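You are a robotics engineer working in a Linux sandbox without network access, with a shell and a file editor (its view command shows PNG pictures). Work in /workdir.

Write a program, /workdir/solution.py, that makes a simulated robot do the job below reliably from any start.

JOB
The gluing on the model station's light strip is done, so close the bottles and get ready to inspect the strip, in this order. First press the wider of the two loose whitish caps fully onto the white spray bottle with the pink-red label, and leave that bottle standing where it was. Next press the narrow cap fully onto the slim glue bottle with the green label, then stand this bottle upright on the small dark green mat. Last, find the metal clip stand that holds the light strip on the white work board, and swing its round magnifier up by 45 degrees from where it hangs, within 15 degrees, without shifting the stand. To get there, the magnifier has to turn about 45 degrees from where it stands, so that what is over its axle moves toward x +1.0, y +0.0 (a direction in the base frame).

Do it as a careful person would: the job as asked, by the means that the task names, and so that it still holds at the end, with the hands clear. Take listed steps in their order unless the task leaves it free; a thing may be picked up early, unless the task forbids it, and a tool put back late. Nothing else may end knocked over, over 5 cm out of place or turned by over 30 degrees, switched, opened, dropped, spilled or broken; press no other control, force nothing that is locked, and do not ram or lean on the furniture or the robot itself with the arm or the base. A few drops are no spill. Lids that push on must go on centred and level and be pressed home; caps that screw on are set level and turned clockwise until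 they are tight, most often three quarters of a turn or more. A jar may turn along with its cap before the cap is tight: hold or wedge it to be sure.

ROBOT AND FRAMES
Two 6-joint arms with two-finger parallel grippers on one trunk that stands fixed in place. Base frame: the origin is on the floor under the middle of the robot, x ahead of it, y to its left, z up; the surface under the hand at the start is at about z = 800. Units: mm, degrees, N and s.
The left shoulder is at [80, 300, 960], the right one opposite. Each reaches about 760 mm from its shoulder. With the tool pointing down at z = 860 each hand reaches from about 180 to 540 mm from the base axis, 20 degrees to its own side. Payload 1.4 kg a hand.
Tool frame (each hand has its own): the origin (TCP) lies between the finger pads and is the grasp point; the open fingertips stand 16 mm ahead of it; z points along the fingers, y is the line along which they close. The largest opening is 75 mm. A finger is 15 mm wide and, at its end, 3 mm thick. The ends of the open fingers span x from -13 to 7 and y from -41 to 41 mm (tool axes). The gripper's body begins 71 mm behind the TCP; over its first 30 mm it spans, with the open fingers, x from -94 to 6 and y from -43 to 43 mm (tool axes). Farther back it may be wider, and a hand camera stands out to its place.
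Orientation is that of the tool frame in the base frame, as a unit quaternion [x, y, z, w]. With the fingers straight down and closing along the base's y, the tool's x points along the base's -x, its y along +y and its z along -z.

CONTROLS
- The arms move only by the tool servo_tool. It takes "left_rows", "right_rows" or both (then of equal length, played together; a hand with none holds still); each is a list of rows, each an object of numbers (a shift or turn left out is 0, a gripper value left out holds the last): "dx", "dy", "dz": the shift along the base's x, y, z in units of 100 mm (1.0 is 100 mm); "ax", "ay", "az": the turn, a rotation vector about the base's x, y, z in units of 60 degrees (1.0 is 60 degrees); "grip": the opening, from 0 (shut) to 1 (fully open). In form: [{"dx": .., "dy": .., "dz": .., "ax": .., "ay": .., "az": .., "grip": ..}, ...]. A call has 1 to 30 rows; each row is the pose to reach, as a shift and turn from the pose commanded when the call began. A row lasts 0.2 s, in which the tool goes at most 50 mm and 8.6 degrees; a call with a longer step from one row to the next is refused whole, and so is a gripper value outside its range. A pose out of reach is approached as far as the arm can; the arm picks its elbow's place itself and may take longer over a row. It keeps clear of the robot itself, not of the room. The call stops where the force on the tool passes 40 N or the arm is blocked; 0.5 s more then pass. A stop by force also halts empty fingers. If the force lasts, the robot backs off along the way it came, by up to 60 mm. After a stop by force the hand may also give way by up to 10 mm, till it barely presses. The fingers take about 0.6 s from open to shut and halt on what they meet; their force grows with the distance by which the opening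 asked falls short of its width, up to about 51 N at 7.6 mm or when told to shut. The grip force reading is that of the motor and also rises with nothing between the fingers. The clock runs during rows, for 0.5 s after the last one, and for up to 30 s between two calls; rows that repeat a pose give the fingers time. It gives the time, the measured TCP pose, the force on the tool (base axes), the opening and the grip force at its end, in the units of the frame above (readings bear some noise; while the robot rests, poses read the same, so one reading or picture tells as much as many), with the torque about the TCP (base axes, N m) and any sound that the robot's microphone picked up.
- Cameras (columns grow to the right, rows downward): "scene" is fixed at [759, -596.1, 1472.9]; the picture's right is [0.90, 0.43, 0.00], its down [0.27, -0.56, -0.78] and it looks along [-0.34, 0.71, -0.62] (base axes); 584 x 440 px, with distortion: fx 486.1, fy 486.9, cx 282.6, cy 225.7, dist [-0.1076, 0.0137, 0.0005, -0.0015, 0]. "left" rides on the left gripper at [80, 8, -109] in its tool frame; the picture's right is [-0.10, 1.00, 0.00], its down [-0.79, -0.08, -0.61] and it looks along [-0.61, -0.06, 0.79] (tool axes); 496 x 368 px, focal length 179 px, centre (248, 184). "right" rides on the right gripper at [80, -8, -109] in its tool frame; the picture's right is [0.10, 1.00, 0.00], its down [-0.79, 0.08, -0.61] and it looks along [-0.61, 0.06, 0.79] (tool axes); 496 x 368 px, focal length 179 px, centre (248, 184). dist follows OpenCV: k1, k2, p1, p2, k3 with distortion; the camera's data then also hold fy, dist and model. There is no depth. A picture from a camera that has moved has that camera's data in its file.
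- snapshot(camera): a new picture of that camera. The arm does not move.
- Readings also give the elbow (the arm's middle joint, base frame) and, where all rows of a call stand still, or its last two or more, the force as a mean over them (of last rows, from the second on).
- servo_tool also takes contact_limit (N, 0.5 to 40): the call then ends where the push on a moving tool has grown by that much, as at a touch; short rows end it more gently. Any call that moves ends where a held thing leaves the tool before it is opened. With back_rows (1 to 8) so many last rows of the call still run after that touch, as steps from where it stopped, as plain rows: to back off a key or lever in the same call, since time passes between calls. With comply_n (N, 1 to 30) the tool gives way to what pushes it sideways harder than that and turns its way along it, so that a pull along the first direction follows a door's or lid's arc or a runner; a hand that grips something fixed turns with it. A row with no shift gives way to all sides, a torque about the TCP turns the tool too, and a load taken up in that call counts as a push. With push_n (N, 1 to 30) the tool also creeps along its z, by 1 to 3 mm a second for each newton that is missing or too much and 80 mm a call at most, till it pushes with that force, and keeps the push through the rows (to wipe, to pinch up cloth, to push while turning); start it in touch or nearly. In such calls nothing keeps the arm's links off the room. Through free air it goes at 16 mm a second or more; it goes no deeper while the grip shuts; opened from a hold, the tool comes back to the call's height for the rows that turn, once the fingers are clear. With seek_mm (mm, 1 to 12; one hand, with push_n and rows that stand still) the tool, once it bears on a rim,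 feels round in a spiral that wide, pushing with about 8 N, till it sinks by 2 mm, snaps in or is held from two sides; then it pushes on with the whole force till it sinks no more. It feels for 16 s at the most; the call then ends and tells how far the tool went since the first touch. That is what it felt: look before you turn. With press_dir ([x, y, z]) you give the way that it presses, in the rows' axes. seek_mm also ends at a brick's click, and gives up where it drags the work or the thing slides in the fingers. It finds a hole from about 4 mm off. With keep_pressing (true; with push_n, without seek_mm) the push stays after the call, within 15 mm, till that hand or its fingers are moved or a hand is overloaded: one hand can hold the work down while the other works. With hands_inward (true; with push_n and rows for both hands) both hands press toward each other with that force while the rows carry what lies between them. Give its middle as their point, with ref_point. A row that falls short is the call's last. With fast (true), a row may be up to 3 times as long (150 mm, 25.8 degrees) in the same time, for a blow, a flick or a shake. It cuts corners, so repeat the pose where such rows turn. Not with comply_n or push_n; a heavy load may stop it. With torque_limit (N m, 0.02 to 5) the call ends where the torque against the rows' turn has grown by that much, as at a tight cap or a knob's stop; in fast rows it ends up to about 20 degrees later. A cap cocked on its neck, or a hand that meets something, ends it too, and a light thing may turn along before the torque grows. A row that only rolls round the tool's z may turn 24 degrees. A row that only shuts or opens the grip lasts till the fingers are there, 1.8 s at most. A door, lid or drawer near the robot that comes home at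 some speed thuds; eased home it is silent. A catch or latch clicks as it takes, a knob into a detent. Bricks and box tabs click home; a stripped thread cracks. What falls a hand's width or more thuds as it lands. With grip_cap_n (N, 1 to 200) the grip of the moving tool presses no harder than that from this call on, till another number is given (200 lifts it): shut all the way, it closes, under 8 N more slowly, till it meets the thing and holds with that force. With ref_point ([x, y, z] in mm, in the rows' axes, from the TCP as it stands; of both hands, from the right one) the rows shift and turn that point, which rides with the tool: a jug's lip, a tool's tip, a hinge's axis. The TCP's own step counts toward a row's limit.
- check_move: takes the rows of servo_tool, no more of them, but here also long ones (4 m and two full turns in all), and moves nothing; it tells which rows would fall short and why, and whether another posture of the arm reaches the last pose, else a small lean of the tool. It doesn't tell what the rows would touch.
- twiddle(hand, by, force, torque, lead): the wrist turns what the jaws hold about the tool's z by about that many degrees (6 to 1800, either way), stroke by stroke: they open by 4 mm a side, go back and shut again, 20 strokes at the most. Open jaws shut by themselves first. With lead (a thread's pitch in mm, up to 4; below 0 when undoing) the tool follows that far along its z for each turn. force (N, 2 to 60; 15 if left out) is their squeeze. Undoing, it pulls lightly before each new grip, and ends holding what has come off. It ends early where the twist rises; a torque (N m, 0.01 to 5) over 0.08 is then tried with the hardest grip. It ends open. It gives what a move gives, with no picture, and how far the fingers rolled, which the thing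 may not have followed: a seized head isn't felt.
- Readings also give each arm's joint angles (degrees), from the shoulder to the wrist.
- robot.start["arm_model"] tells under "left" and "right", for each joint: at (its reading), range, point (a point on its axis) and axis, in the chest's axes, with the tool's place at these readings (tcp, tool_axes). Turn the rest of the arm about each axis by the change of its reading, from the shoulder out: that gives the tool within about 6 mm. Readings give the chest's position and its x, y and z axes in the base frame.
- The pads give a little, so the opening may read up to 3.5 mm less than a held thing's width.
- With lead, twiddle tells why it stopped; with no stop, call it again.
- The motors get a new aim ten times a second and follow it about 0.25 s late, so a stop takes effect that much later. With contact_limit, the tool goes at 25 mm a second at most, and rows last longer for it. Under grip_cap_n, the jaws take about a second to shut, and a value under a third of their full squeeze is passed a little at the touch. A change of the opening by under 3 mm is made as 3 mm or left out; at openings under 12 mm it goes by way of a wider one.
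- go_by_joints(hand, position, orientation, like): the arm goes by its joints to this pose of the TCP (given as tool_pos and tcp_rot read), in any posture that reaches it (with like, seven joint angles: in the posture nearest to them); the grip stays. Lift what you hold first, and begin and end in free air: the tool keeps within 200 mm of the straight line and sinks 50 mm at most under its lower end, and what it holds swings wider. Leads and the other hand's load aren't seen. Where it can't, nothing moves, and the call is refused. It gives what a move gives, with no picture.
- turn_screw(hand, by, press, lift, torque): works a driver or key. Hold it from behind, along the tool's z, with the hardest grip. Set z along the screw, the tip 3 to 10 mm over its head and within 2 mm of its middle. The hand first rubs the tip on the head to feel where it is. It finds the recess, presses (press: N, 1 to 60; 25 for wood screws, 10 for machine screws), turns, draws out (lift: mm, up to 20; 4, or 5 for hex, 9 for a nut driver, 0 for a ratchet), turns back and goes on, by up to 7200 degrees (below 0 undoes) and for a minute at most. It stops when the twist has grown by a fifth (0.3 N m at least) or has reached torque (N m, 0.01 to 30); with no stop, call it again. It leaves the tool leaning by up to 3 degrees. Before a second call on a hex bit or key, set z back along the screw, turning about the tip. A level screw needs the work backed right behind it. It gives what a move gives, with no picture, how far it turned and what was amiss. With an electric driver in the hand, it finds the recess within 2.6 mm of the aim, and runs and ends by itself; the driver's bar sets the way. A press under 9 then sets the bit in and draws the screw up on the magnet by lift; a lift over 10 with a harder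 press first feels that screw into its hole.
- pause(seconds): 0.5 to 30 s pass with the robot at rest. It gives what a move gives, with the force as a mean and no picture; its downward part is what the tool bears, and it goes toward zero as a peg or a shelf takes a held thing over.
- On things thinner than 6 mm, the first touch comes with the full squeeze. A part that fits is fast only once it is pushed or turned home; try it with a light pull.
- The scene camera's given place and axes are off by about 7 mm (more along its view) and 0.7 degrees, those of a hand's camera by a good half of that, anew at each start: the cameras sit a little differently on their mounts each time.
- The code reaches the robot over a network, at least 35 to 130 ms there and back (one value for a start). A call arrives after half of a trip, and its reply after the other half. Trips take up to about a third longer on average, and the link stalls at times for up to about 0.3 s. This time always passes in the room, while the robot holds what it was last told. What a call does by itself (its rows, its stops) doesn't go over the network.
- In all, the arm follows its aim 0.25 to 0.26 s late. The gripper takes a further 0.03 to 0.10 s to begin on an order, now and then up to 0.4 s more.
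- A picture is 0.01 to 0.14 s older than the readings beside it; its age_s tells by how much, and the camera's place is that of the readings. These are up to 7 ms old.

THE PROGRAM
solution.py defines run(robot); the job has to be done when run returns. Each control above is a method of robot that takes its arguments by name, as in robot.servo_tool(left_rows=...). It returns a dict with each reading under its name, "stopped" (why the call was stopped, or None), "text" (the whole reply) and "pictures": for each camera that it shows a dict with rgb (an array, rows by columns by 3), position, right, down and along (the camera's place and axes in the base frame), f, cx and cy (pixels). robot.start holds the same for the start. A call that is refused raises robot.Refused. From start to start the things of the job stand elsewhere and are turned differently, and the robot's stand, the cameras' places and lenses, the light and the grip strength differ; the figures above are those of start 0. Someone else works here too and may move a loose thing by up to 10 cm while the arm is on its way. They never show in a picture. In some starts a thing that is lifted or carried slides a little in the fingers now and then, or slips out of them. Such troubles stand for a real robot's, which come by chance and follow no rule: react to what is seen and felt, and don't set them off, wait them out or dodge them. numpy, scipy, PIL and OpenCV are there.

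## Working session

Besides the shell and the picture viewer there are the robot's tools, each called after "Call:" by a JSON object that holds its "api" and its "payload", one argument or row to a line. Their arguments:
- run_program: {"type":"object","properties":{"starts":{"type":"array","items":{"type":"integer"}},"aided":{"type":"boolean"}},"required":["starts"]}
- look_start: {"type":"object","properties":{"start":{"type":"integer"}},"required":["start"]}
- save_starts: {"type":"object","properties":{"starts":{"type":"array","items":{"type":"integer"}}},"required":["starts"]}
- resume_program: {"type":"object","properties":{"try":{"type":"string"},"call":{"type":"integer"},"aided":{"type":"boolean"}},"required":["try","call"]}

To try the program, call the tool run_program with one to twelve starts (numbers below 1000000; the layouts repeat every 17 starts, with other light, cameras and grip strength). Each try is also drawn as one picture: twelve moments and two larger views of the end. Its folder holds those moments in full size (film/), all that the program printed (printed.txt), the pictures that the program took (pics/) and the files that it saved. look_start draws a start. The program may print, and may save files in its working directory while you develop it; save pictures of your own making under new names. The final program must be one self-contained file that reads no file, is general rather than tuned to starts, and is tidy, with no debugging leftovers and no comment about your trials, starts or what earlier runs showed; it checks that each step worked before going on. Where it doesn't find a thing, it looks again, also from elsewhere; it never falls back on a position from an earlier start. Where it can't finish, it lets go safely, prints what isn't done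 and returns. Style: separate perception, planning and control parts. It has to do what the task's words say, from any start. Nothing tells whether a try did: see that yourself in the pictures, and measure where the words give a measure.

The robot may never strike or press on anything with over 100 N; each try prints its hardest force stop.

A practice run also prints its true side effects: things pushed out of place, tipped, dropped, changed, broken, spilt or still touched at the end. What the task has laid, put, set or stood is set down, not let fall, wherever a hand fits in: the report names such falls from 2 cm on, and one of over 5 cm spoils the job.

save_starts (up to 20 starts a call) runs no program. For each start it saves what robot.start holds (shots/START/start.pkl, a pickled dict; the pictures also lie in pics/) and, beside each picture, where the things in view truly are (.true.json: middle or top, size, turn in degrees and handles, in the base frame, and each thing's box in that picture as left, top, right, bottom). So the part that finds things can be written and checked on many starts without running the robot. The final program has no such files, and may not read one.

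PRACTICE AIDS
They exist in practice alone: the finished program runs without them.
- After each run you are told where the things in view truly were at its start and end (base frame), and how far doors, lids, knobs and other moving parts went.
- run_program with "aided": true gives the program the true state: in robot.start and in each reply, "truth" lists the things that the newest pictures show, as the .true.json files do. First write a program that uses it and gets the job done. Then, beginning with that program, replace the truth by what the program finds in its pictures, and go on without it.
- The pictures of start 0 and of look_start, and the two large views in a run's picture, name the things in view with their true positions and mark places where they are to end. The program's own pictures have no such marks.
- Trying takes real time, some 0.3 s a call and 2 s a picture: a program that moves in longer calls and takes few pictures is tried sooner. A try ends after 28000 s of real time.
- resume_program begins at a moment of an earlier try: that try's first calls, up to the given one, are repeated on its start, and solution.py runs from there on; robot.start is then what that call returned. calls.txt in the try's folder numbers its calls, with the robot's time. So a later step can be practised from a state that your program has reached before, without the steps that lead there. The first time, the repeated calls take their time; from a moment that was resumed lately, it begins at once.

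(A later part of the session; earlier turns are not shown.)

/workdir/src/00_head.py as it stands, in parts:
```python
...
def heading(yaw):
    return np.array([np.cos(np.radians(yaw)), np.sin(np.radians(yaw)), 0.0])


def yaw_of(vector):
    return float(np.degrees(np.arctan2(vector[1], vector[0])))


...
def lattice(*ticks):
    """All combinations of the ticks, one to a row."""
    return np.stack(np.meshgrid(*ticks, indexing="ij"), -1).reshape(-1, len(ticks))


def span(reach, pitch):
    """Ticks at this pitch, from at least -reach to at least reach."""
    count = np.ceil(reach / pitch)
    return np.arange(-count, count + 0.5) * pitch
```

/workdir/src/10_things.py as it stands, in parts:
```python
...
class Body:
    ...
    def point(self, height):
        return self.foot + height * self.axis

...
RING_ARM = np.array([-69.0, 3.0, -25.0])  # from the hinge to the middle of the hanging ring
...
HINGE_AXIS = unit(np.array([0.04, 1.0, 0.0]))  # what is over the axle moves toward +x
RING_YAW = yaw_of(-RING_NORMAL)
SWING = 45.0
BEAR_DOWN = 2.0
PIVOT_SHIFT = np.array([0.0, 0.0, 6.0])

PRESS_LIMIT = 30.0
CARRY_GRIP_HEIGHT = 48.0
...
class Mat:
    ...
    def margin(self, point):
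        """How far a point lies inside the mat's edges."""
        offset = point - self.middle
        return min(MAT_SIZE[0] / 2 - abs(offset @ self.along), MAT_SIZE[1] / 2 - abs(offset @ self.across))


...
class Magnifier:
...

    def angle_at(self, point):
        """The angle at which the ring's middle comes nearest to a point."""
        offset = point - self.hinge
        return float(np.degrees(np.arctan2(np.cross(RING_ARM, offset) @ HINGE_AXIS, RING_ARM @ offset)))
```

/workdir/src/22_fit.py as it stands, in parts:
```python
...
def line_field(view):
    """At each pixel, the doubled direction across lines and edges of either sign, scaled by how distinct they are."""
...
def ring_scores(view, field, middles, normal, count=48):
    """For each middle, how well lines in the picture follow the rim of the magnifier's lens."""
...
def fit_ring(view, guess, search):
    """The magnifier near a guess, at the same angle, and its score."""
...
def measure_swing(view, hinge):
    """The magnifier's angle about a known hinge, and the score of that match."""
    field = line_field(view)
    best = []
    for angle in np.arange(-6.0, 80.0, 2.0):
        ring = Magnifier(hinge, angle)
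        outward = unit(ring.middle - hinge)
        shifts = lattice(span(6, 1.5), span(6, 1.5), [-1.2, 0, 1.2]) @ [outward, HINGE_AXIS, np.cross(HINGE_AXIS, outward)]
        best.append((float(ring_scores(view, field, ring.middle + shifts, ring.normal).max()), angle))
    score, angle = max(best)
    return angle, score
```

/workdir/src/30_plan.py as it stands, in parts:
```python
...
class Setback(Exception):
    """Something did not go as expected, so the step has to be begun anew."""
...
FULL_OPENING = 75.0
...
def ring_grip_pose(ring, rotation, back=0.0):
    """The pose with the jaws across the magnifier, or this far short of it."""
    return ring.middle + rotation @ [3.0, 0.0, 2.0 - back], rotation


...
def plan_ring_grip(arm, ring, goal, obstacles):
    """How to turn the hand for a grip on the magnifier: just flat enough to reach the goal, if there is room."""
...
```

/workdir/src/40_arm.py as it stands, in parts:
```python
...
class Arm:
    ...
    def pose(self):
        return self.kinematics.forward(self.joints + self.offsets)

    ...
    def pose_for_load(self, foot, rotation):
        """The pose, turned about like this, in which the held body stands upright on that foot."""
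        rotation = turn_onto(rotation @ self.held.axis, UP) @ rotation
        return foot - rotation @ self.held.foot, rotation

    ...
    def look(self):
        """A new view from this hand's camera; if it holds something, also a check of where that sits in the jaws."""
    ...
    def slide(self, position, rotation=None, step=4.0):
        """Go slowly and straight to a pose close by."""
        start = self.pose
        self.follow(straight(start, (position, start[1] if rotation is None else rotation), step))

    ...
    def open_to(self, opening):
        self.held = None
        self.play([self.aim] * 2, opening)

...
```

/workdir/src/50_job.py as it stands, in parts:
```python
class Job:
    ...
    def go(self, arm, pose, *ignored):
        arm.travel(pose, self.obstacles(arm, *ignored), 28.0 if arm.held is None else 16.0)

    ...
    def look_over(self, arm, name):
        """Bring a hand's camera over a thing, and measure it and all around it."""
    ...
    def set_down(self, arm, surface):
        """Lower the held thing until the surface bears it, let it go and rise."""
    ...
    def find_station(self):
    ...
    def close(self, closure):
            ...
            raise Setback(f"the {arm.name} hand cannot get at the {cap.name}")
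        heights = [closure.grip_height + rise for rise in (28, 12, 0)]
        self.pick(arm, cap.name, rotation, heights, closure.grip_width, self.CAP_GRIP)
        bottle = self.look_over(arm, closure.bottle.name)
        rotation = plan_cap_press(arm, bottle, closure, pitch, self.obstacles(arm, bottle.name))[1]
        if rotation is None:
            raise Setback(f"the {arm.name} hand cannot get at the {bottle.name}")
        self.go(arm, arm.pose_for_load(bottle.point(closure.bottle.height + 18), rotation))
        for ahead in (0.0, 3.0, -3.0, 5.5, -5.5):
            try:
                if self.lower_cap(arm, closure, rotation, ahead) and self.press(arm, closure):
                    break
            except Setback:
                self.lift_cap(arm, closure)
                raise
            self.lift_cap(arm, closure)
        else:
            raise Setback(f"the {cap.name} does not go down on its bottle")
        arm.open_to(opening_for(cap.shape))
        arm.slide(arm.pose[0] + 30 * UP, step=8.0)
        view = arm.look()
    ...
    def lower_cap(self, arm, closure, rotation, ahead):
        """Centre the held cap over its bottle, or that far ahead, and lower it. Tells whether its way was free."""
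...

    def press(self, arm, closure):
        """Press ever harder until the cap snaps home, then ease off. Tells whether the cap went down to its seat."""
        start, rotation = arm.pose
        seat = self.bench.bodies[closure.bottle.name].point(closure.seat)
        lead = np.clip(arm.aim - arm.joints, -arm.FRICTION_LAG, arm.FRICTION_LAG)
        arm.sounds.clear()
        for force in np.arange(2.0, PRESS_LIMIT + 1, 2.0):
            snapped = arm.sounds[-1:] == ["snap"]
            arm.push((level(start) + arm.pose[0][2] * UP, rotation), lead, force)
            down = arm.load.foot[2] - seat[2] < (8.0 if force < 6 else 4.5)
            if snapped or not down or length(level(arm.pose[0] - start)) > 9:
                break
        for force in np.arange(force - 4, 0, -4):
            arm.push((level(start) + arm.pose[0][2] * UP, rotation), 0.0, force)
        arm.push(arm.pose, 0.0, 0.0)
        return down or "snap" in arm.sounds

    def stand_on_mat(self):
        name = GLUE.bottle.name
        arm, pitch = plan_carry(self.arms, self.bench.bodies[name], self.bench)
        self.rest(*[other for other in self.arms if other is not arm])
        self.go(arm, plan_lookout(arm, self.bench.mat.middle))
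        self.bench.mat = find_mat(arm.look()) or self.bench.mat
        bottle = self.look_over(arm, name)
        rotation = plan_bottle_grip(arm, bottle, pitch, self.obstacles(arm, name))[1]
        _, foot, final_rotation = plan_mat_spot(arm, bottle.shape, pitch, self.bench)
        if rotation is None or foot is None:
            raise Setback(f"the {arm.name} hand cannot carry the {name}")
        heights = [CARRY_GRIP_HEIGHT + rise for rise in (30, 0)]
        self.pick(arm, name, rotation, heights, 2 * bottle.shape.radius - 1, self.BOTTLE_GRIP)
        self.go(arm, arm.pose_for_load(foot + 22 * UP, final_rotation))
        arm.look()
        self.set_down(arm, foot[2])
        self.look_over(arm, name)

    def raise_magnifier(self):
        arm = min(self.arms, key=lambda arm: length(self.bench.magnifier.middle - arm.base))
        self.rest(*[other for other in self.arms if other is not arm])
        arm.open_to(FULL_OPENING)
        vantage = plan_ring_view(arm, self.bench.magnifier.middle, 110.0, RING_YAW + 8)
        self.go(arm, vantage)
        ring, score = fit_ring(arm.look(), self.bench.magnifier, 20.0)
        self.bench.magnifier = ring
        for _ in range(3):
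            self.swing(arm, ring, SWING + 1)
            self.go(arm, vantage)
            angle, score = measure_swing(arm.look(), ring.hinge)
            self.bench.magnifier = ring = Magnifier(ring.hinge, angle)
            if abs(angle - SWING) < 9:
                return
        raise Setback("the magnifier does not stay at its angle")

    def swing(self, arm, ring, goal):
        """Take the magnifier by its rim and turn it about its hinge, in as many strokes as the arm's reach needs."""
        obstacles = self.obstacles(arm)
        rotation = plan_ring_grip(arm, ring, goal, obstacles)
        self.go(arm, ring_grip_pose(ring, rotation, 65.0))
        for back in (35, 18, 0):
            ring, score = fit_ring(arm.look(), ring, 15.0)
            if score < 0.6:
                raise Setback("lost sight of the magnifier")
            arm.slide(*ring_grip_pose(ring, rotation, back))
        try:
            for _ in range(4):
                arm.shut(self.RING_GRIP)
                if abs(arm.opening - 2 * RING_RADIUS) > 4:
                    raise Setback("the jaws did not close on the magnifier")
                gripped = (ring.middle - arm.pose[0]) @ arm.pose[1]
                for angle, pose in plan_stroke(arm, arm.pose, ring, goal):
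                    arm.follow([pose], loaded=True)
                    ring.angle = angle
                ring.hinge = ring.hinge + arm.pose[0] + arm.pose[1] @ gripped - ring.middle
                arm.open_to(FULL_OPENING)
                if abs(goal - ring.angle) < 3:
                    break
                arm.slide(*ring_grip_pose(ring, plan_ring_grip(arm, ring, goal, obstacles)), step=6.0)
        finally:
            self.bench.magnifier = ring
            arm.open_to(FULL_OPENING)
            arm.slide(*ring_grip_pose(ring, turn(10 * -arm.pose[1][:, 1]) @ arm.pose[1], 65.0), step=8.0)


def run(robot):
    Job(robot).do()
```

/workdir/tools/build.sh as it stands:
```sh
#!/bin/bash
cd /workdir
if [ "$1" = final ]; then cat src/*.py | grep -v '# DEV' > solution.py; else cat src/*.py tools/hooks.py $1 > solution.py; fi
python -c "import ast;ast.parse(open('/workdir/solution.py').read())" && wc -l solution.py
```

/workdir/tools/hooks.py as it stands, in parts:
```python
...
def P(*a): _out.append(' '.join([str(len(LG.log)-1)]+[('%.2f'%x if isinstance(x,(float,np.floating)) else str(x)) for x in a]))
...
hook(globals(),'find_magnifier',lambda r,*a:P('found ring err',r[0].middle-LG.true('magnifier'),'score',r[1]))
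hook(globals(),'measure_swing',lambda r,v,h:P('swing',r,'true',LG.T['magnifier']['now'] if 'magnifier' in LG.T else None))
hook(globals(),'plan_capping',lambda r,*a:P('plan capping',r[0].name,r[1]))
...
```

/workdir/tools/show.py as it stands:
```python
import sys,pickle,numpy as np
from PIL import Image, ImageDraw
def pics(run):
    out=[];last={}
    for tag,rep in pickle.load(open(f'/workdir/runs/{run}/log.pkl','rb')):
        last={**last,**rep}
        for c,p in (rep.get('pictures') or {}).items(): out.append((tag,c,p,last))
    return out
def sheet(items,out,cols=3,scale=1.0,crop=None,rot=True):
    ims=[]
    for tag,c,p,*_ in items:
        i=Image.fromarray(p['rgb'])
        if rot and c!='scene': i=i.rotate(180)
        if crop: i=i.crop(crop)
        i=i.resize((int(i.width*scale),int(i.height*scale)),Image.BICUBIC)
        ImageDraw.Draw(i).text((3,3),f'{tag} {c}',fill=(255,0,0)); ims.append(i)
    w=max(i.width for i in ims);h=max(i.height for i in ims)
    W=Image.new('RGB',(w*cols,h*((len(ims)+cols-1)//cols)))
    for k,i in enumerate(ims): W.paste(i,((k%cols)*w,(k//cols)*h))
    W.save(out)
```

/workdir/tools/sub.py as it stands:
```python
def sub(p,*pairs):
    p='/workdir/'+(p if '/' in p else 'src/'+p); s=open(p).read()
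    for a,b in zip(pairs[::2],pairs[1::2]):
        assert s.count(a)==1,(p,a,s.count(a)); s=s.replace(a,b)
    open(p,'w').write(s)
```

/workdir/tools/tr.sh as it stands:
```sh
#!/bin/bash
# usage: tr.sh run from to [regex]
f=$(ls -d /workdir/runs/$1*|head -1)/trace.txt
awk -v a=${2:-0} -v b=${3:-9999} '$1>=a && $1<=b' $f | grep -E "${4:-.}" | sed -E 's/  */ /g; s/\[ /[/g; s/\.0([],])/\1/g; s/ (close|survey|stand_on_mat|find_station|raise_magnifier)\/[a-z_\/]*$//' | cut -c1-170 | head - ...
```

```bash
cd /workdir && bash tools/tr.sh 017_start0 70 131 'slide|push|PRESS|LOWER|!!|GAP' 60; cat tools/dev.py | head -60
```

```text
70 slide right miss [-0. 1. -0.3] wide cap [423.1 -14. 901.2] w 19.40 ([413, -15, 919], 0)
70 LOWER wide cap -3.00 True
71 push 2.00 at [-4.2 0.4 2. ] w 19.40 F [0.9 0.3 2.1] ([411, -16, 914], 1) ([413, -15, 853], 2)
72 push 4.00 at [-1.8 1.1 0.8] w 19.40 F [0.1 -0.5 4.2] ([413, -14, 913], 0) ([414, -14, 852], 0)
73 push 6.00 at [-1.4 0.4 0.3] w 19.40 F [1.5 1.2 7.5] ([414, -14, 913], 1) ([414, -14, 852], 0)
74 push 8.00 at [-1.4 0.3 0. ] w 19.40 F [0.9 0.4 9.2] ([414, -14, 913], 1) ([414, -14, 852], 0)
75 !! close/press/push heard snap stopped None
75 push 10.00 at [-1.3 -0.1 -1.4] w 19.40 F [1.4 1.2 11.4] ([414, -14, 912], 1) ([414, -14, 852], 0)
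76 push 12.00 at [-1.8 -0.8 -1.8] w 19.40 F [0.6 0.3 12.6] ([414, -14, 912], 1) ([414, -14, 852], 0)
77 push 8.00 at [-1.3 -0.3 -0.8] w 19.40 F [-1.2 -1.3 7.5] ([414, -14, 912], 1) ([414, -14, 852], 0)
78 push 4.00 at [-0.8 0.4 -0.5] w 19.40 F [-1.4 -1.5 3. ] ([414, -14, 912], 0) ([414, -14, 852], 0)
79 push 0.00 at [-0.1 -0.2 0.1] w 19.40 F [-2. -1. -0.5] ([414, -14, 912], 0) ([414, -14, 852], 0)
79 PRESS wide cap True ['snap']
81 slide right miss [-0.9 -0.5 -2.7]
82 GAP wide cap -4.00 0.94 ([414, -14, 912], 0) ([414, -14, 852], 0)
91 slide left miss [-0.6 -0. -0.4]
93 slide left miss [-1.3 -0.1 -0.9]
96 slide left miss [-0.7 0.3 -2.3] narrow cap [493.3 235.4 816.2] w 10.00 ([489, 230, 829], 0)
102 slide left miss [-0. -0.5 0.5] narrow cap [481.4 129.4 903.7] w 10.00 ([477, 124, 915], 0)
104 slide left miss [-0.4 0.9 -2.2] narrow cap [480.8 130.8 897.1] w 10.00 ([476, 124, 909], 0)
106 slide left miss [-0.2 0.9 -0.5] narrow cap [480.6 132.4 892.5] w 10.00 ([476, 125, 904], 0)
107 slide left miss [-0.8 -0.6 -0.5] narrow cap [479.8 130.8 887.5] w 10.00 ([476, 125, 899], 0)
108 slide left miss [-0.4 1.3 -0.9] narrow cap [480.3 132.8 882.1] w 10.00 ([476, 126, 894], 0)
108 LOWER narrow cap 0.00 True
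109 push 2.00 at [-3.5 1.6 1.1] w 10.00 F [-3.2 0.5 1.7] ([474, 127, 889], 1) ([474, 126, 848], 1)
110 push 4.00 at [-0.5 1.6 0.3] w 10.00 F [0.1 -0.6 6.1] ([477, 126, 889], 0) ([476, 125, 848], 1)
111 push 6.00 at [-1.5 1.3 -0.5] w 10.00 F [-2.7 0.2 7.8] ([476, 126, 889], 0) ([475, 125, 848], 0)
112 !! close/press/push heard snap stopped None
112 push 8.00 at [-2.4 0.2 -1.6] w 10.00 F [1.3 -0.5 9.9] ([475, 125, 888], 0) ([475, 125, 847], 0)
113 push 10.00 at [-2.6 1. -2.1] w 10.00 F [-2.8 0.8 11.7] ([475, 125, 888], 0) ([475, 125, 847], 0)
114 push 6.00 at [-1.7 -0.5 -1.2] w 10.00 F [0.1 0.3 6.8] ([475, 125, 888], 0) ([475, 125, 847], 0)
115 push 2.00 at [-1.3 -1. -0.4] w 10.00 F [-2.6 1.3 1.4] ([476, 126, 888], 0) ([476, 125, 848], 0)
116 push 0.00 at [-1. -1. 0.] w 10.00 F [0.5 -0.2 -0.2] ([476, 126, 888], 0) ([476, 125, 848], 0)
116 PRESS narrow cap True ['snap']
118 slide left miss [-0.4 0.4 -1.9]
119 GAP narrow cap -0.25 0.93 ([475, 125, 888], 0) ([475, 125, 847], 0)
127 slide left miss [-1.5 -0.9 0.6]
130 slide left miss [-2.8 0.8 -4.1] glue bottle [477. 134. 816.3] w 25.70 ([474, 128, 863], 1)
import sys,glob,pickle,json,os,time; sys.path.insert(0,'/workdir/tools')
for f in sorted(glob.glob('/workdir/src/*.py')): exec(compile(open(f).read(),f,'exec'))
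from show import pics, sheet
from PIL import Image
np.set_printoptions(precision=2,suppress=True,linewidth=200)
NAMES={'spray bottle':'glue activator bottle','glue bottle':'instant glue bottle','wide cap':'spray cap','narrow cap':'glue cap'}
def start(s): return pickle.load(open(f'/workdir/shots/{s}/start.pkl','rb'))
def truth(s):
    T={}
    for c in ['scene','left','right']:
        for t in json.load(open(f'/workdir/shots/{s}/pics/000_{c}.true.json'))['things']: T.setdefault(t['name'],t)
    return T
def draw(v,fits,pad=12,size=300,flip=True):
    uv=np.vstack([f.uv for f in fits]); H,W=v.colour.shape[:2]
    x0,y0=np.clip(uv.min(0)-pad,0,[W-10,H-10]).astype(int); x1,y1=np.clip(uv.max(0)+pad,10,[W,H]).astype(int)
    S=size/max(y1-y0,x1-x0)
    im=cv2.resize(np.clip(v.colour[y0:y1,x0:x1]*1.15,0,255).astype(np.uint8),None,fx=S,fy=S,interpolation=cv2.INTER_CUBIC)
    for f in fits:
        for p,w,s in zip(f.uv,f.w,v.sees(f.uv)):
            cv2.circle(im,tuple(np.round(((np.clip(p,-999,999)-[x0,y0]+.5)*S-.5)*16).astype(int).tolist()),12,(0,255,0) if w>0.3 else (0,0,255) if not s else (255,0,0),-1,cv2.LINE_AA,4)
    return np.ascontiguousarray(im[::-1,::-1] if flip and v.dist is None else im)
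def grid(ims,out,width=1900,labels=None):
    rows=[[]];x=0
    for k,i in enumerate(ims):
        i=np.ascontiguousarray(i)
        if labels: cv2.putText(i,str(labels[k]),(2,12),0,0.4,(255,255,255),1,cv2.LINE_AA)
        if x+i.shape[1]>width and rows[-1]: rows.append([]);x=0
        rows[-1].append(i);x+=i.shape[1]+3
    R=[]
    for r in rows:
        h=max(i.shape[0] for i in r); R.append(np.hstack([np.pad(i,((0,h-i.shape[0]+3),(0,3),(0,0))) for i in r]))
    w=max(r.shape[1] for r in R)
    Image.fromarray(np.vstack([np.pad(r,((0,0),(0,w-r.shape[1]),(0,0))) for r in R])).save(out)
class Run:
    """Replays the pictures of a logged run."""
    def __init__(s,run):
        d=glob.glob(f'/workdir/runs/{run}*')[0]; s.name=os.path.basename(d)
        s.log=pickle.load(open(d+'/log.pkl','rb')); s.views=pickle.load(open(d+'/views.pkl','rb'))
    def view(s,m):
        if isinstance(m,int): m=next(x for x in s.views if x['call']==m)
        v=View(s.log[m['call']][1]['pictures'][m['arm']]); v.position,v.rotation=m['position'],m['rotation']
        v.hidden=np.unpackbits(m['hidden'])[:v.hidden.size].reshape(v.hidden.shape); v.meta=m; return v
    def rgb(s,call):
        (c,p),=s.log[call][1]['pictures'].items(); return p['rgb'] if c=='scene' else np.ascontiguousarray(p['rgb'][::-1,::-1])
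    def sheet(s,calls,out='/workdir/view/a.png',scale=1.0,width=1900):
        grid([cv2.resize(s.rgb(c),None,fx=scale,fy=scale,interpolation=cv2.INTER_CUBIC) for c in calls],out,width,[s.log[c][0][:60] for c in calls])
def tfoot(m,name):
    t=m['T'].get(NAMES[name]); return None if t is None else np.array([*t['centre'][:2],t['foot_top_z'][0]])
```

```bash
cd /workdir && bash tools/tr.sh 017_start0 36 70 'slide|push|PRESS|LOWER|!!|GAP|ALIGN' 60
```

```text
36 ALIGN wide cap est-true [0.2 0.4 1. ] est [-1.9 -0.7 18.5] held [9.3 0. 24.5]
37 slide right miss [-0.9 0.1 1. ] wide cap [424.5 -12.9 928.4] w 19.40 ([413, -14, 946], 1)
38 ALIGN wide cap est-true [0.3 0.2 0. ] est [0.1 0.7 9.6] held [9.3 0. 24.5]
39 slide right miss [-0.5 -1.3 -1.4] wide cap [424.3 -14.8 922.2] w 19.40 ([412, -15, 940], 1)
40 ALIGN wide cap est-true [0.9 0.3 0.6] est [-1.3 0.6 4.1] held [9.3 0. 24.5]
41 slide right miss [1. 0.5 -0.1] wide cap [426.8 -13.9 923. ] w 19.40 ([415, -14, 941], 1)
42 ALIGN wide cap est-true [0.1 0.2 0.3] est [1.2 -0.2 4.9] held [9.4 0. 24.6]
43 slide right miss [-1.9 0.9 -1.8] wide cap [423.8 -13.6 915.1] w 19.40 ([413, -15, 933], 1)
44 slide right miss [0.1 -0.4 1.3] wide cap [425.9 -14.8 914.2] w 19.40 ([414, -15, 932], 1)
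45 slide right miss [-0.6 0.1 0. ] wide cap [425.2 -14.3 908.8] w 19.40 ([414, -15, 926], 1)
46 slide right miss [0. -1.1 0.1] wide cap [425.8 -15.5 904.7] w 19.40 ([414, -15, 922], 0)
47 slide right miss [-0.7 0.7 0.3] wide cap [425.1 -13.9 900.8] w 19.40 ([414, -15, 919], 1)
47 LOWER wide cap 0.00 True
48 push 2.00 at [-0.3 -0. 6.3] w 19.40 F [-0.8 -0.3 3.5] ([414, -15, 918], 1) ([414, -14, 852], 0)
49 push 4.00 at [-0.3 -0. 6.1] w 19.40 F [0.5 0.3 6.7] ([414, -15, 918], 1) ([414, -14, 852], 0)
50 push 6.00 at [-0.5 -0.3 5.9] w 19.40 F [0.6 0.4 7.8] ([414, -15, 918], 1) ([414, -14, 852], 0)
51 push 2.00 at [0.5 0.7 6.6] w 19.40 F [2.1 1.5 3.4] ([415, -15, 918], 1) ([414, -14, 852], 0)
52 push 0.00 at [1. 0.4 6.8] w 19.40 F [2.3 1.6 0.5] ([415, -14, 918], 1) ([414, -14, 852], 0)
52 PRESS wide cap False []
53 slide right miss [-0.7 -2. -3.3] wide cap [425. -16.5 926.6] w 19.40 ([413, -16, 944], 0)
54 ALIGN wide cap est-true [0. 0.3 0.7] est [-2.2 -0.6 8.3] held [9.4 0. 24.6]
55 slide right miss [-2.9 -1.3 -1.7] wide cap [425.7 -14.2 925.7] w 19.40 ([414, -15, 943], 0)
56 ALIGN wide cap est-true [0.7 0.2 0.9] est [-0.2 -0.6 7.5] held [9.4 0. 24.6]
57 slide right miss [0.8 0.5 2.1] wide cap [428.8 -11. 925.4] w 19.40 ([417, -12, 943], 1)
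58 ALIGN wide cap est-true [0.1 -0.3 1.1] est [3.8 -0.6 7.6] held [9.3 0. 24.5]
59 slide right miss [-0.5 -0.4 0.5] wide cap [427.5 -11.3 917.4] w 19.40 ([416, -13, 935], 0)
60 slide right miss [2.3 1.7 5. ] wide cap [430.6 -9. 917.9] w 19.40 ([419, -11, 936], 1)
61 slide right miss [6.9 5.6 9.5] wide cap [435.7 -4.6 918.4] w 19.40 ([424, -6, 936], 3)
61 LOWER wide cap 3.00 False
62 slide right miss [1.1 -0.7 -0.6] wide cap [426.6 -13.4 929.3] w 19.40 ([415, -14, 946], 0)
63 ALIGN wide cap est-true [-0.3 0.3 1.7] est [0.6 -0.3 11.3] held [9.3 0. 24.4]
64 slide right miss [0. 0.3 0.6] wide cap [423.7 -15.1 927.7] w 19.40 ([412, -16, 945], 0)
65 ALIGN wide cap est-true [-0.2 0.1 0.9] est [-2.6 -0.3 8.5] held [9.4 0. 24.5]
66 slide right miss [-0.8 -0.3 -0.4] wide cap [422.3 -15.3 917.5] w 19.40 ([412, -17, 935], 0)
67 slide right miss [3.8 1.7 3.6] wide cap [427.4 -13.1 917.5] w 19.40 ([416, -14, 936], 1)
68 slide right miss [0.4 2.3 1.3] wide cap [423.8 -12.4 911.1] w 19.40 ([413, -14, 929], 1)
69 slide right miss [-0.8 -2.3 -1.2] wide cap [422.3 -17.4 904.5] w 19.40 ([411, -17, 922], 0)
70 slide right miss [-0. 1. -0.3] wide cap [423.1 -14. 901.2] w 19.40 ([413, -15, 919], 0)
70 LOWER wide cap -3.00 True
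```

```bash
cd /workdir && cat > /tmp/p.py <<'EOF'
import sys; sys.path.insert(0,'tools')
from sub import sub
sub('50_job.py',
'''        for ahead in (0.0, 3.0, -3.0, 5.5, -5.5):
            try:
                if self.lower_cap(arm, closure, rotation, ahead) and self.press(arm, closure):
                    break
''','''        for ahead in (0.0, 0.0, -2.5, 2.5, -5.0, 5.0):
            try:
                if self.lower_cap(arm, closure, rotation, ahead) and self.seat_cap(arm, closure, rotation, ahead):
                    break
''',
'''    def press(self, arm, closure):
        """Press ever harder until the cap snaps home, then ease off. Tells whether the cap went down to its seat."""
''','''    def seat_cap(self, arm, closure, rotation, ahead):
        """Press the lowered cap home; while its rim catches on the neck, raise it a little and try close by."""
        bottle, forward = self.bench.bodies[closure.bottle.name], yaw_of(rotation[:, 2])
        for direction in (180, 60, -60):
            if self.press(arm, closure):
                return True
            for height in (11, 7):
                foot = bottle.point(closure.seat + height) + ahead * heading(forward) + 1.5 * heading(forward + direction)
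                arm.slide(*arm.pose_for_load(foot, rotation), step=2.0)
        return self.press(arm, closure)

    def press(self, arm, closure):
        """Press ever harder while the cap is down at its seat, then ease off. Tells whether it snapped home."""
''',
'''        return down or "snap" in arm.sounds
''','''        return "snap" in arm.sounds
''',
'''        self.set_down(arm, foot[2])
        self.look_over(arm, name)
''','''        self.set_down(arm, foot[2])
        bottle = self.look_over(arm, name)
        if self.bench.mat.margin(bottle.foot) < bottle.shape.radius:
            raise Setback(f"the {name} does not stand wholly on the mat")
''',
'''        self.go(arm, vantage)
        ring, score = fit_ring(arm.look(), self.bench.magnifier, 20.0)
        self.bench.magnifier = ring
        for _ in range(3):
            self.swing(arm, ring, SWING + 1)
            self.go(arm, vantage)
            angle, score = measure_swing(arm.look(), ring.hinge)
            self.bench.magnifier = ring = Magnifier(ring.hinge, angle)
            if abs(angle - SWING) < 9:
                return
        raise Setback("the magnifier does not stay at its angle")

    def swing(self, arm, ring, goal):
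        """Take the magnifier by its rim and turn it about its hinge, in as many strokes as the arm's reach needs."""
        obstacles = self.obstacles(arm)
        rotation = plan_ring_grip(arm, ring, goal, obstacles)
        self.go(arm, ring_grip_pose(ring, rotation, 65.0))
        for back in (35, 18, 0):
            ring, score = fit_ring(arm.look(), ring, 15.0)
            if score < 0.6:
                raise Setback("lost sight of the magnifier")
            arm.slide(*ring_grip_pose(ring, rotation, back))
        try:
            for _ in range(4):
''','''        for _ in range(4):
            self.go(arm, vantage)
            ring, score = measure_swing(arm.look(), self.bench.magnifier)
            if score < 0.5:
                raise Setback("lost sight of the magnifier")
            self.bench.magnifier = ring
            if abs(ring.angle - SWING) < 9:
                return
            self.swing(arm, ring, SWING + SWING_SLACK * np.sign(SWING - ring.angle))
        raise Setback("the magnifier does not stay at its angle")

    def swing(self, arm, ring, goal):
        """Take the magnifier by its rim and turn it about its hinge, in as many strokes as the arm's reach needs."""
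        obstacles = self.obstacles(arm)
        rotation = plan_ring_grip(arm, ring, goal, obstacles)
        self.go(arm, ring_grip_pose(ring, rotation, 65.0))
        try:
            for back in (35, 18, 0):
                found, score = fit_ring(arm.look(), ring, 15.0)
                if score < 0.6:
                    raise Setback("lost sight of the magnifier")
                ring = found
                arm.slide(*ring_grip_pose(ring, rotation, back))
            for _ in range(4):
''',
'''                    ring.angle = angle
                ring.hinge = ring.hinge + arm.pose[0] + arm.pose[1] @ gripped - ring.middle
                arm.open_to(FULL_OPENING)
                if abs(goal - ring.angle) < 3:
                    break
''','''                    ring = Magnifier(ring.hinge, angle)
                ring = ring.moved_to(arm.pose[0] + arm.pose[1] @ gripped)
                arm.open_to(FULL_OPENING)
                if abs(goal - ring.angle) < 5:
                    break
''')
sub('10_things.py',
'''    def angle_at(self, point):
        """The angle at which the ring's middle comes nearest to a point."""
        offset = point - self.hinge
        return float(np.degrees(np.arctan2(np.cross(RING_ARM, offset) @ HINGE_AXIS, RING_ARM @ offset)))
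''','''    def moved_to(self, middle):
        return Magnifier(self.hinge + middle - self.middle, self.angle)
''',
'''SWING = 45.0
BEAR_DOWN = 2.0
PIVOT_SHIFT = np.array([0.0, 0.0, 6.0])
''','''SWING = 45.0
SWING_SLACK = 3.0  # the magnifier stays this many degrees behind the hand
BEAR_DOWN = 2.0  # the hand aims this much too low, which keeps the light stand on its feet
PIVOT_SHIFT = np.array([0.0, 0.0, 6.0])  # it turns about a point this far from the hinge, so as not to push the stand
''')
EOF
python /tmp/p.py; grep -n "def measure_swing" -A14 src/22_fit.py | head -5; cat tools/sub.py; cat src/00_head.py src/20_view.py src/24_finger.py
```

```text
228:def measure_swing(view, hinge):
229-    """The magnifier's angle about a known hinge, and the score of that match."""
230-    field = line_field(view)
231-    best = []
232-    for angle in np.arange(-6.0, 80.0, 2.0):
def sub(p,*pairs):
    p='/workdir/'+(p if '/' in p else 'src/'+p); s=open(p).read()
    for a,b in zip(pairs[::2],pairs[1::2]):
        assert s.count(a)==1,(p,a,s.count(a)); s=s.replace(a,b)
    open(p,'w').write(s)
"""Cap the spray bottle and the glue bottle, stand the glue bottle on the green mat, and swing the magnifier up.

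Lengths are in mm, angles in degrees and forces in N, in the base frame unless a name says otherwise.
"""
import copy
import re
from dataclasses import dataclass

import cv2
import numpy as np
from scipy.ndimage import maximum_filter
from scipy.spatial.transform import Rotation

# ======================================================================================================================
# Geometry
# ======================================================================================================================

UP = np.array([0.0, 0.0, 1.0])


def turn(rotvec):
    """Rotation matrix of a rotation vector."""
    return Rotation.from_rotvec(np.asarray(rotvec, float), degrees=True).as_matrix()


def turn_of(matrix):
    """Rotation vector of a rotation matrix."""
    return Rotation.from_matrix(matrix).as_rotvec(degrees=True)


def length(vector):
    return float(np.linalg.norm(vector))


def unit(vector):
    return vector / np.maximum(np.linalg.norm(vector, axis=-1, keepdims=True), 1e-9)


def level(vector):
    """The horizontal part of a vector."""
    return np.asarray(vector, float) * [1.0, 1.0, 0.0]


def heading(yaw):
    return np.array([np.cos(np.radians(yaw)), np.sin(np.radians(yaw)), 0.0])


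def yaw_of(vector):
    return float(np.degrees(np.arctan2(vector[1], vector[0])))


def angle_between(a, b):
    return float(np.degrees(np.arccos(np.clip(unit(a) @ unit(b), -1.0, 1.0))))


def turn_onto(a, b):
    """The shortest turn that takes direction a to direction b."""
    return turn(unit(np.cross(a, b)) * angle_between(a, b))


def tool_rotation(yaw, pitch):
    """Tool axes for jaws that close level, the fingers leaning from straight down toward the heading."""
    return turn([0, 0, yaw]) @ turn([0, -pitch, 0]) @ np.diag([-1.0, 1.0, -1.0])


def lattice(*ticks):
    """All combinations of the ticks, one to a row."""
    return np.stack(np.meshgrid(*ticks, indexing="ij"), -1).reshape(-1, len(ticks))


def span(reach, pitch):
    """Ticks at this pitch, from at least -reach to at least reach."""
    count = np.ceil(reach / pitch)
    return np.arange(-count, count + 0.5) * pitch


# ======================================================================================================================
# Perception
# ======================================================================================================================

def edge_slope(image):
    """The image's gradient, squashed so that a strong edge counts little more than a clear one."""
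    soft = cv2.GaussianBlur(image, (0, 0), 0.9)
    slope = np.dstack([cv2.Sobel(soft, cv2.CV_32F, 1, 0), cv2.Sobel(soft, cv2.CV_32F, 0, 1)]) / 8
    return slope / np.sqrt((slope ** 2).sum(-1, keepdims=True) + 6.0 ** 2)


def sample(image, pixels):
    """Interpolated values on a two-dimensional array of pixels."""
    pixels = np.clip(pixels, -9, 9999).astype(np.float32)
    return cv2.remap(image, pixels[..., 0], pixels[..., 1], cv2.INTER_CUBIC, borderMode=cv2.BORDER_REPLICATE)


def circle(radius, normal, count):
    first = unit(np.cross(normal, [0.0, 0.0, 1.0] if abs(normal[2]) < 0.9 else [1.0, 0.0, 0.0]))
    around = np.linspace(0, 2 * np.pi, count, endpoint=False)[:, None]
    return radius * (np.cos(around) * first + np.sin(around) * np.cross(normal, first))


class View:
    """One picture with the camera that took it, and a mask of the pixels that something known covers."""

    def __init__(self, picture):
        self.position = np.array(picture["position"], float)
        axes = np.array([picture["right"], picture["down"], picture["along"]], float)
        self.rotation = Rotation.from_matrix(axes.T).as_matrix()
        self.focal = np.array([picture["f"], picture.get("fy", picture["f"])], float)
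        self.centre = np.array([picture["cx"], picture["cy"]], float) - 0.5
        self.dist = np.array(picture["dist"], float) if "dist" in picture else None
        colour = np.array(picture["rgb"][..., :3], np.float32)
        self.size = np.array(colour.shape[1::-1])
        self.hidden = np.zeros(colour.shape[:2], np.uint8)
        self.colour = colour * (130.0 / max(float(np.percentile(colour[..., 1], 85)), 30.0))
        self.pale = cv2.GaussianBlur(self.colour[..., 2] - 0.35 * self.colour[..., 0], (0, 0), 0.6)
        self.slope = edge_slope(self.pale)

    def copy(self):
        view = copy.copy(self)
        view.hidden = self.hidden.copy()
        return view

    def project(self, points):
        local = (points - self.position) @ self.rotation
        xy = local[..., :2] / np.maximum(local[..., 2:], 1e-3)
        if self.dist is not None:
            k1, k2, p1, p2, k3 = self.dist
            x, y = xy[..., :1], xy[..., 1:]
            rr = np.minimum(x * x + y * y, 1.5)
            skew = np.concatenate([2 * p1 * x * y + p2 * (rr + 2 * x * x), p1 * (rr + 2 * y * y) + 2 * p2 * x * y], -1)
            xy = xy * (1 + rr * (k1 + rr * (k2 + rr * k3))) + skew
        return xy * self.focal + self.centre

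    def depth(self, points):
        return (points - self.position) @ self.rotation[:, 2]

    def scale_at(self, point):
        """Millimetres that one pixel covers at a point."""
        return max(float(self.depth(point)), 10.0) / self.focal[0]

    def flatten(self, normals):
        """The directions in the picture of an outline's normals."""
        return unit((normals @ self.rotation)[:, :2])

    def lookup(self, image, pixels):
        """Nearest-pixel values, and which of the pixels are in plain view."""
        index = np.rint(np.clip(pixels, -1, self.size)).astype(int)
        inside = np.all((index >= 3) & (index < self.size - 3), -1)
        x, y = np.minimum(index[..., 0], self.size[0] - 1), np.minimum(index[..., 1], self.size[1] - 1)
        return image[y, x], inside & (self.hidden[y, x] == 0)

    def sees(self, pixels):
        return self.lookup(self.hidden, pixels)[1]

    def share_seen(self, body):
        return float(self.sees(self.project(body.point(np.linspace(0, body.shape.height, 7)[:, None]))).mean())

    def cover(self, corners, convex=True):
        """Mask a polygon, or the hull of some points, with a rim of one pixel."""
        if self.depth(corners).min() > 5:
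            pixels = np.rint(np.clip(self.project(corners), -2000, 2000) * 16).astype(np.int32)
            pixels = cv2.convexHull(pixels) if convex else pixels
            cv2.fillPoly(self.hidden, [pixels], 1, shift=4)
            cv2.polylines(self.hidden, [pixels], True, 1, 2, shift=4)

    def cover_body(self, body, margin=0.5):
        rings = [body.point(height) + circle(radius + margin, body.axis, 16) for radius, height in body.shape.profile]
        for lower, upper in zip(rings, rings[1:]):
            self.cover(np.vstack([lower, upper]))

    def cover_spheres(self, spheres):
        for sphere in spheres:
            self.cover(sphere[:3] + circle(sphere[3], unit(sphere[:3] - self.position), 12))


# A finger's two edges as its own camera sees them, in tool axes; y counts outward from the pad.
FINGER_FRONT = np.array([(6.7, 2.3, 15), (6.7, 3.9, 9), (6.5, 6.5, -2.5), (6.4, 7.8, -9), (6.6, 9.5, -15.3),
                         (6.5, 13.7, -24.7), (6.2, 17.5, -32.8), (6.3, 23.5, -47.8), (6.3, 27, -62)])
FINGER_BACK = np.array([(2.7, 0, 16.1), (-5.5, 0, 15), (-11.6, 0.1, 9.2), (-20, 0.4, 0.7), (-27.8, 0.9, -8.1),
                        (-32, 0.9, -14.7), (-60, 1, -62)])


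def finger_edge(edge, side, opening):
    return (edge + [0, opening / 2, 0]) * [1, side, 1]


def finger_outline(eye, opening):
    """Points along the ends of both fingers' edges and their outward normals, in tool axes."""
    points, normals = [], []
    for side in (-1, 1):
        for edge, outward in ((FINGER_FRONT[:-2], side), (FINGER_BACK[:-1], -side)):
            corners = finger_edge(edge, side, opening)
            for a, b in zip(corners, corners[1:]):
                normal = unit(np.cross(b - a, a - eye))
                count = int(length(np.cross(b - a, unit(a - eye))))
                points += [a + (b - a) * (k + 0.5) / count for k in range(count)]
                normals += [normal * np.sign(normal[1] * outward)] * count
    return np.array(points), np.array(normals)


def camera_mount_error(view, tcp, rotation, opening):
    """How far a hand's camera sits from its stated place (tool axes), by the open fingers; and the fit's quality."""
    dark = cv2.GaussianBlur(0.5 * view.colour[..., 2] - view.colour[..., 0], (0, 0), 0.6)
    points, normals = finger_outline((view.position - tcp) @ rotation, opening)
    points, normals = tcp + points @ rotation.T, view.flatten(normals @ rotation.T)
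    shift = best_shift(view, edge_slope(dark), points, normals, search_grid(view, tcp, 18.0))[0]
    swell, roll = 0.0, 0.0
    sight = unit(tcp - view.position)
    for reach in (4, 3, 2, 2, 1.5, 1.5):
        moved = tcp + shift + (points - tcp) @ turn(roll * sight).T
        offsets, strengths = find_edges(view, dark, view.project(moved) + swell * normals, normals, reach)
        shifting = shift_jacobian(view, moved, normals)
        jacobian = np.c_[shifting, np.radians(np.cross(moved - tcp - shift, shifting)) @ sight, np.ones(len(points))]
        back = -np.r_[shift, roll, swell]
        change, weights, _ = robust_step(jacobian, offsets, strengths, reach, [10, 10, 10, 0.4, 0.2], back)
        shift, roll, swell = shift + change[:3], roll + change[3], swell + change[4]
    return -shift @ rotation, weights.mean()


def cover_gripper(view, tcp, rotation, opening):
    """Mask what a gripper's fingers and body hide from its own camera."""
    for side in (-1, 1):
        finger = np.vstack([finger_edge(FINGER_FRONT, side, opening), finger_edge(FINGER_BACK, side, opening)[::-1]])
        view.cover(tcp + finger @ rotation.T, convex=False)
    for half_width, near, far in ((27 + opening / 2, -54, -74), (50, -60, -140)):
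        view.cover(tcp + lattice([7], [-half_width, half_width], [near, far]) @ rotation.T)
```

```bash
cd /workdir && cat > /tmp/p.py <<'EOF'
import sys; sys.path.insert(0,'tools')
from sub import sub
sub('50_job.py',
'''        for _ in range(4):
            self.go(arm, vantage)
            ring, score = measure_swing(arm.look(), self.bench.magnifier)
            if score < 0.5:
                raise Setback("lost sight of the magnifier")
            self.bench.magnifier = ring
            if abs(ring.angle - SWING) < 9:
                return
            self.swing(arm, ring, SWING + SWING_SLACK * np.sign(SWING - ring.angle))
''','''        self.go(arm, vantage)
        view, known = arm.look(), self.bench.magnifier
        ring, score = fit_ring(view, known, 20.0)
        if score < 0.5 and known.angle:
            ring, score = measure_swing(view, known.hinge)
        elif score < 0.5:
            self.find_station()
        for _ in range(4):
            if score < 0.5:
                raise Setback("the magnifier is not where it was")
            self.bench.magnifier = ring
            if abs(ring.angle - SWING) < 9:
                return
            self.swing(arm, ring, SWING + SWING_SLACK * np.sign(SWING - ring.angle))
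            self.go(arm, vantage)
            ring, score = measure_swing(arm.look(), ring.hinge)
''')
sub('22_fit.py',
'''    """The magnifier's angle about a known hinge, and the score of that match."""
    field = line_field(view)
    best = []
''','''    """The magnifier at the angle about a known hinge that matches a picture best, and its score."""
    field, matches = line_field(view), []
''',
'''        shifts = lattice(span(6, 1.5), span(6, 1.5), [-1.2, 0, 1.2]) @ [outward, HINGE_AXIS, np.cross(HINGE_AXIS, outward)]
        best.append((float(ring_scores(view, field, ring.middle + shifts, ring.normal).max()), angle))
    score, angle = max(best)
    return angle, score
''','''        axes = [outward, HINGE_AXIS, np.cross(HINGE_AXIS, outward)]
        middles = ring.middle + lattice(span(7.5, 1.5), span(7.5, 1.5), [-1.2, 0, 1.2]) @ axes
        matches.append((ring, float(ring_scores(view, field, middles, ring.normal).max())))
    return max(matches, key=lambda match: match[1])
''')
sub('tools/hooks.py',"P('swing',r,'true'","P('swing',r[0].angle,r[1],'true'")
EOF
python /tmp/p.py; bash tools/build.sh
```

```text
1619 solution.py
```

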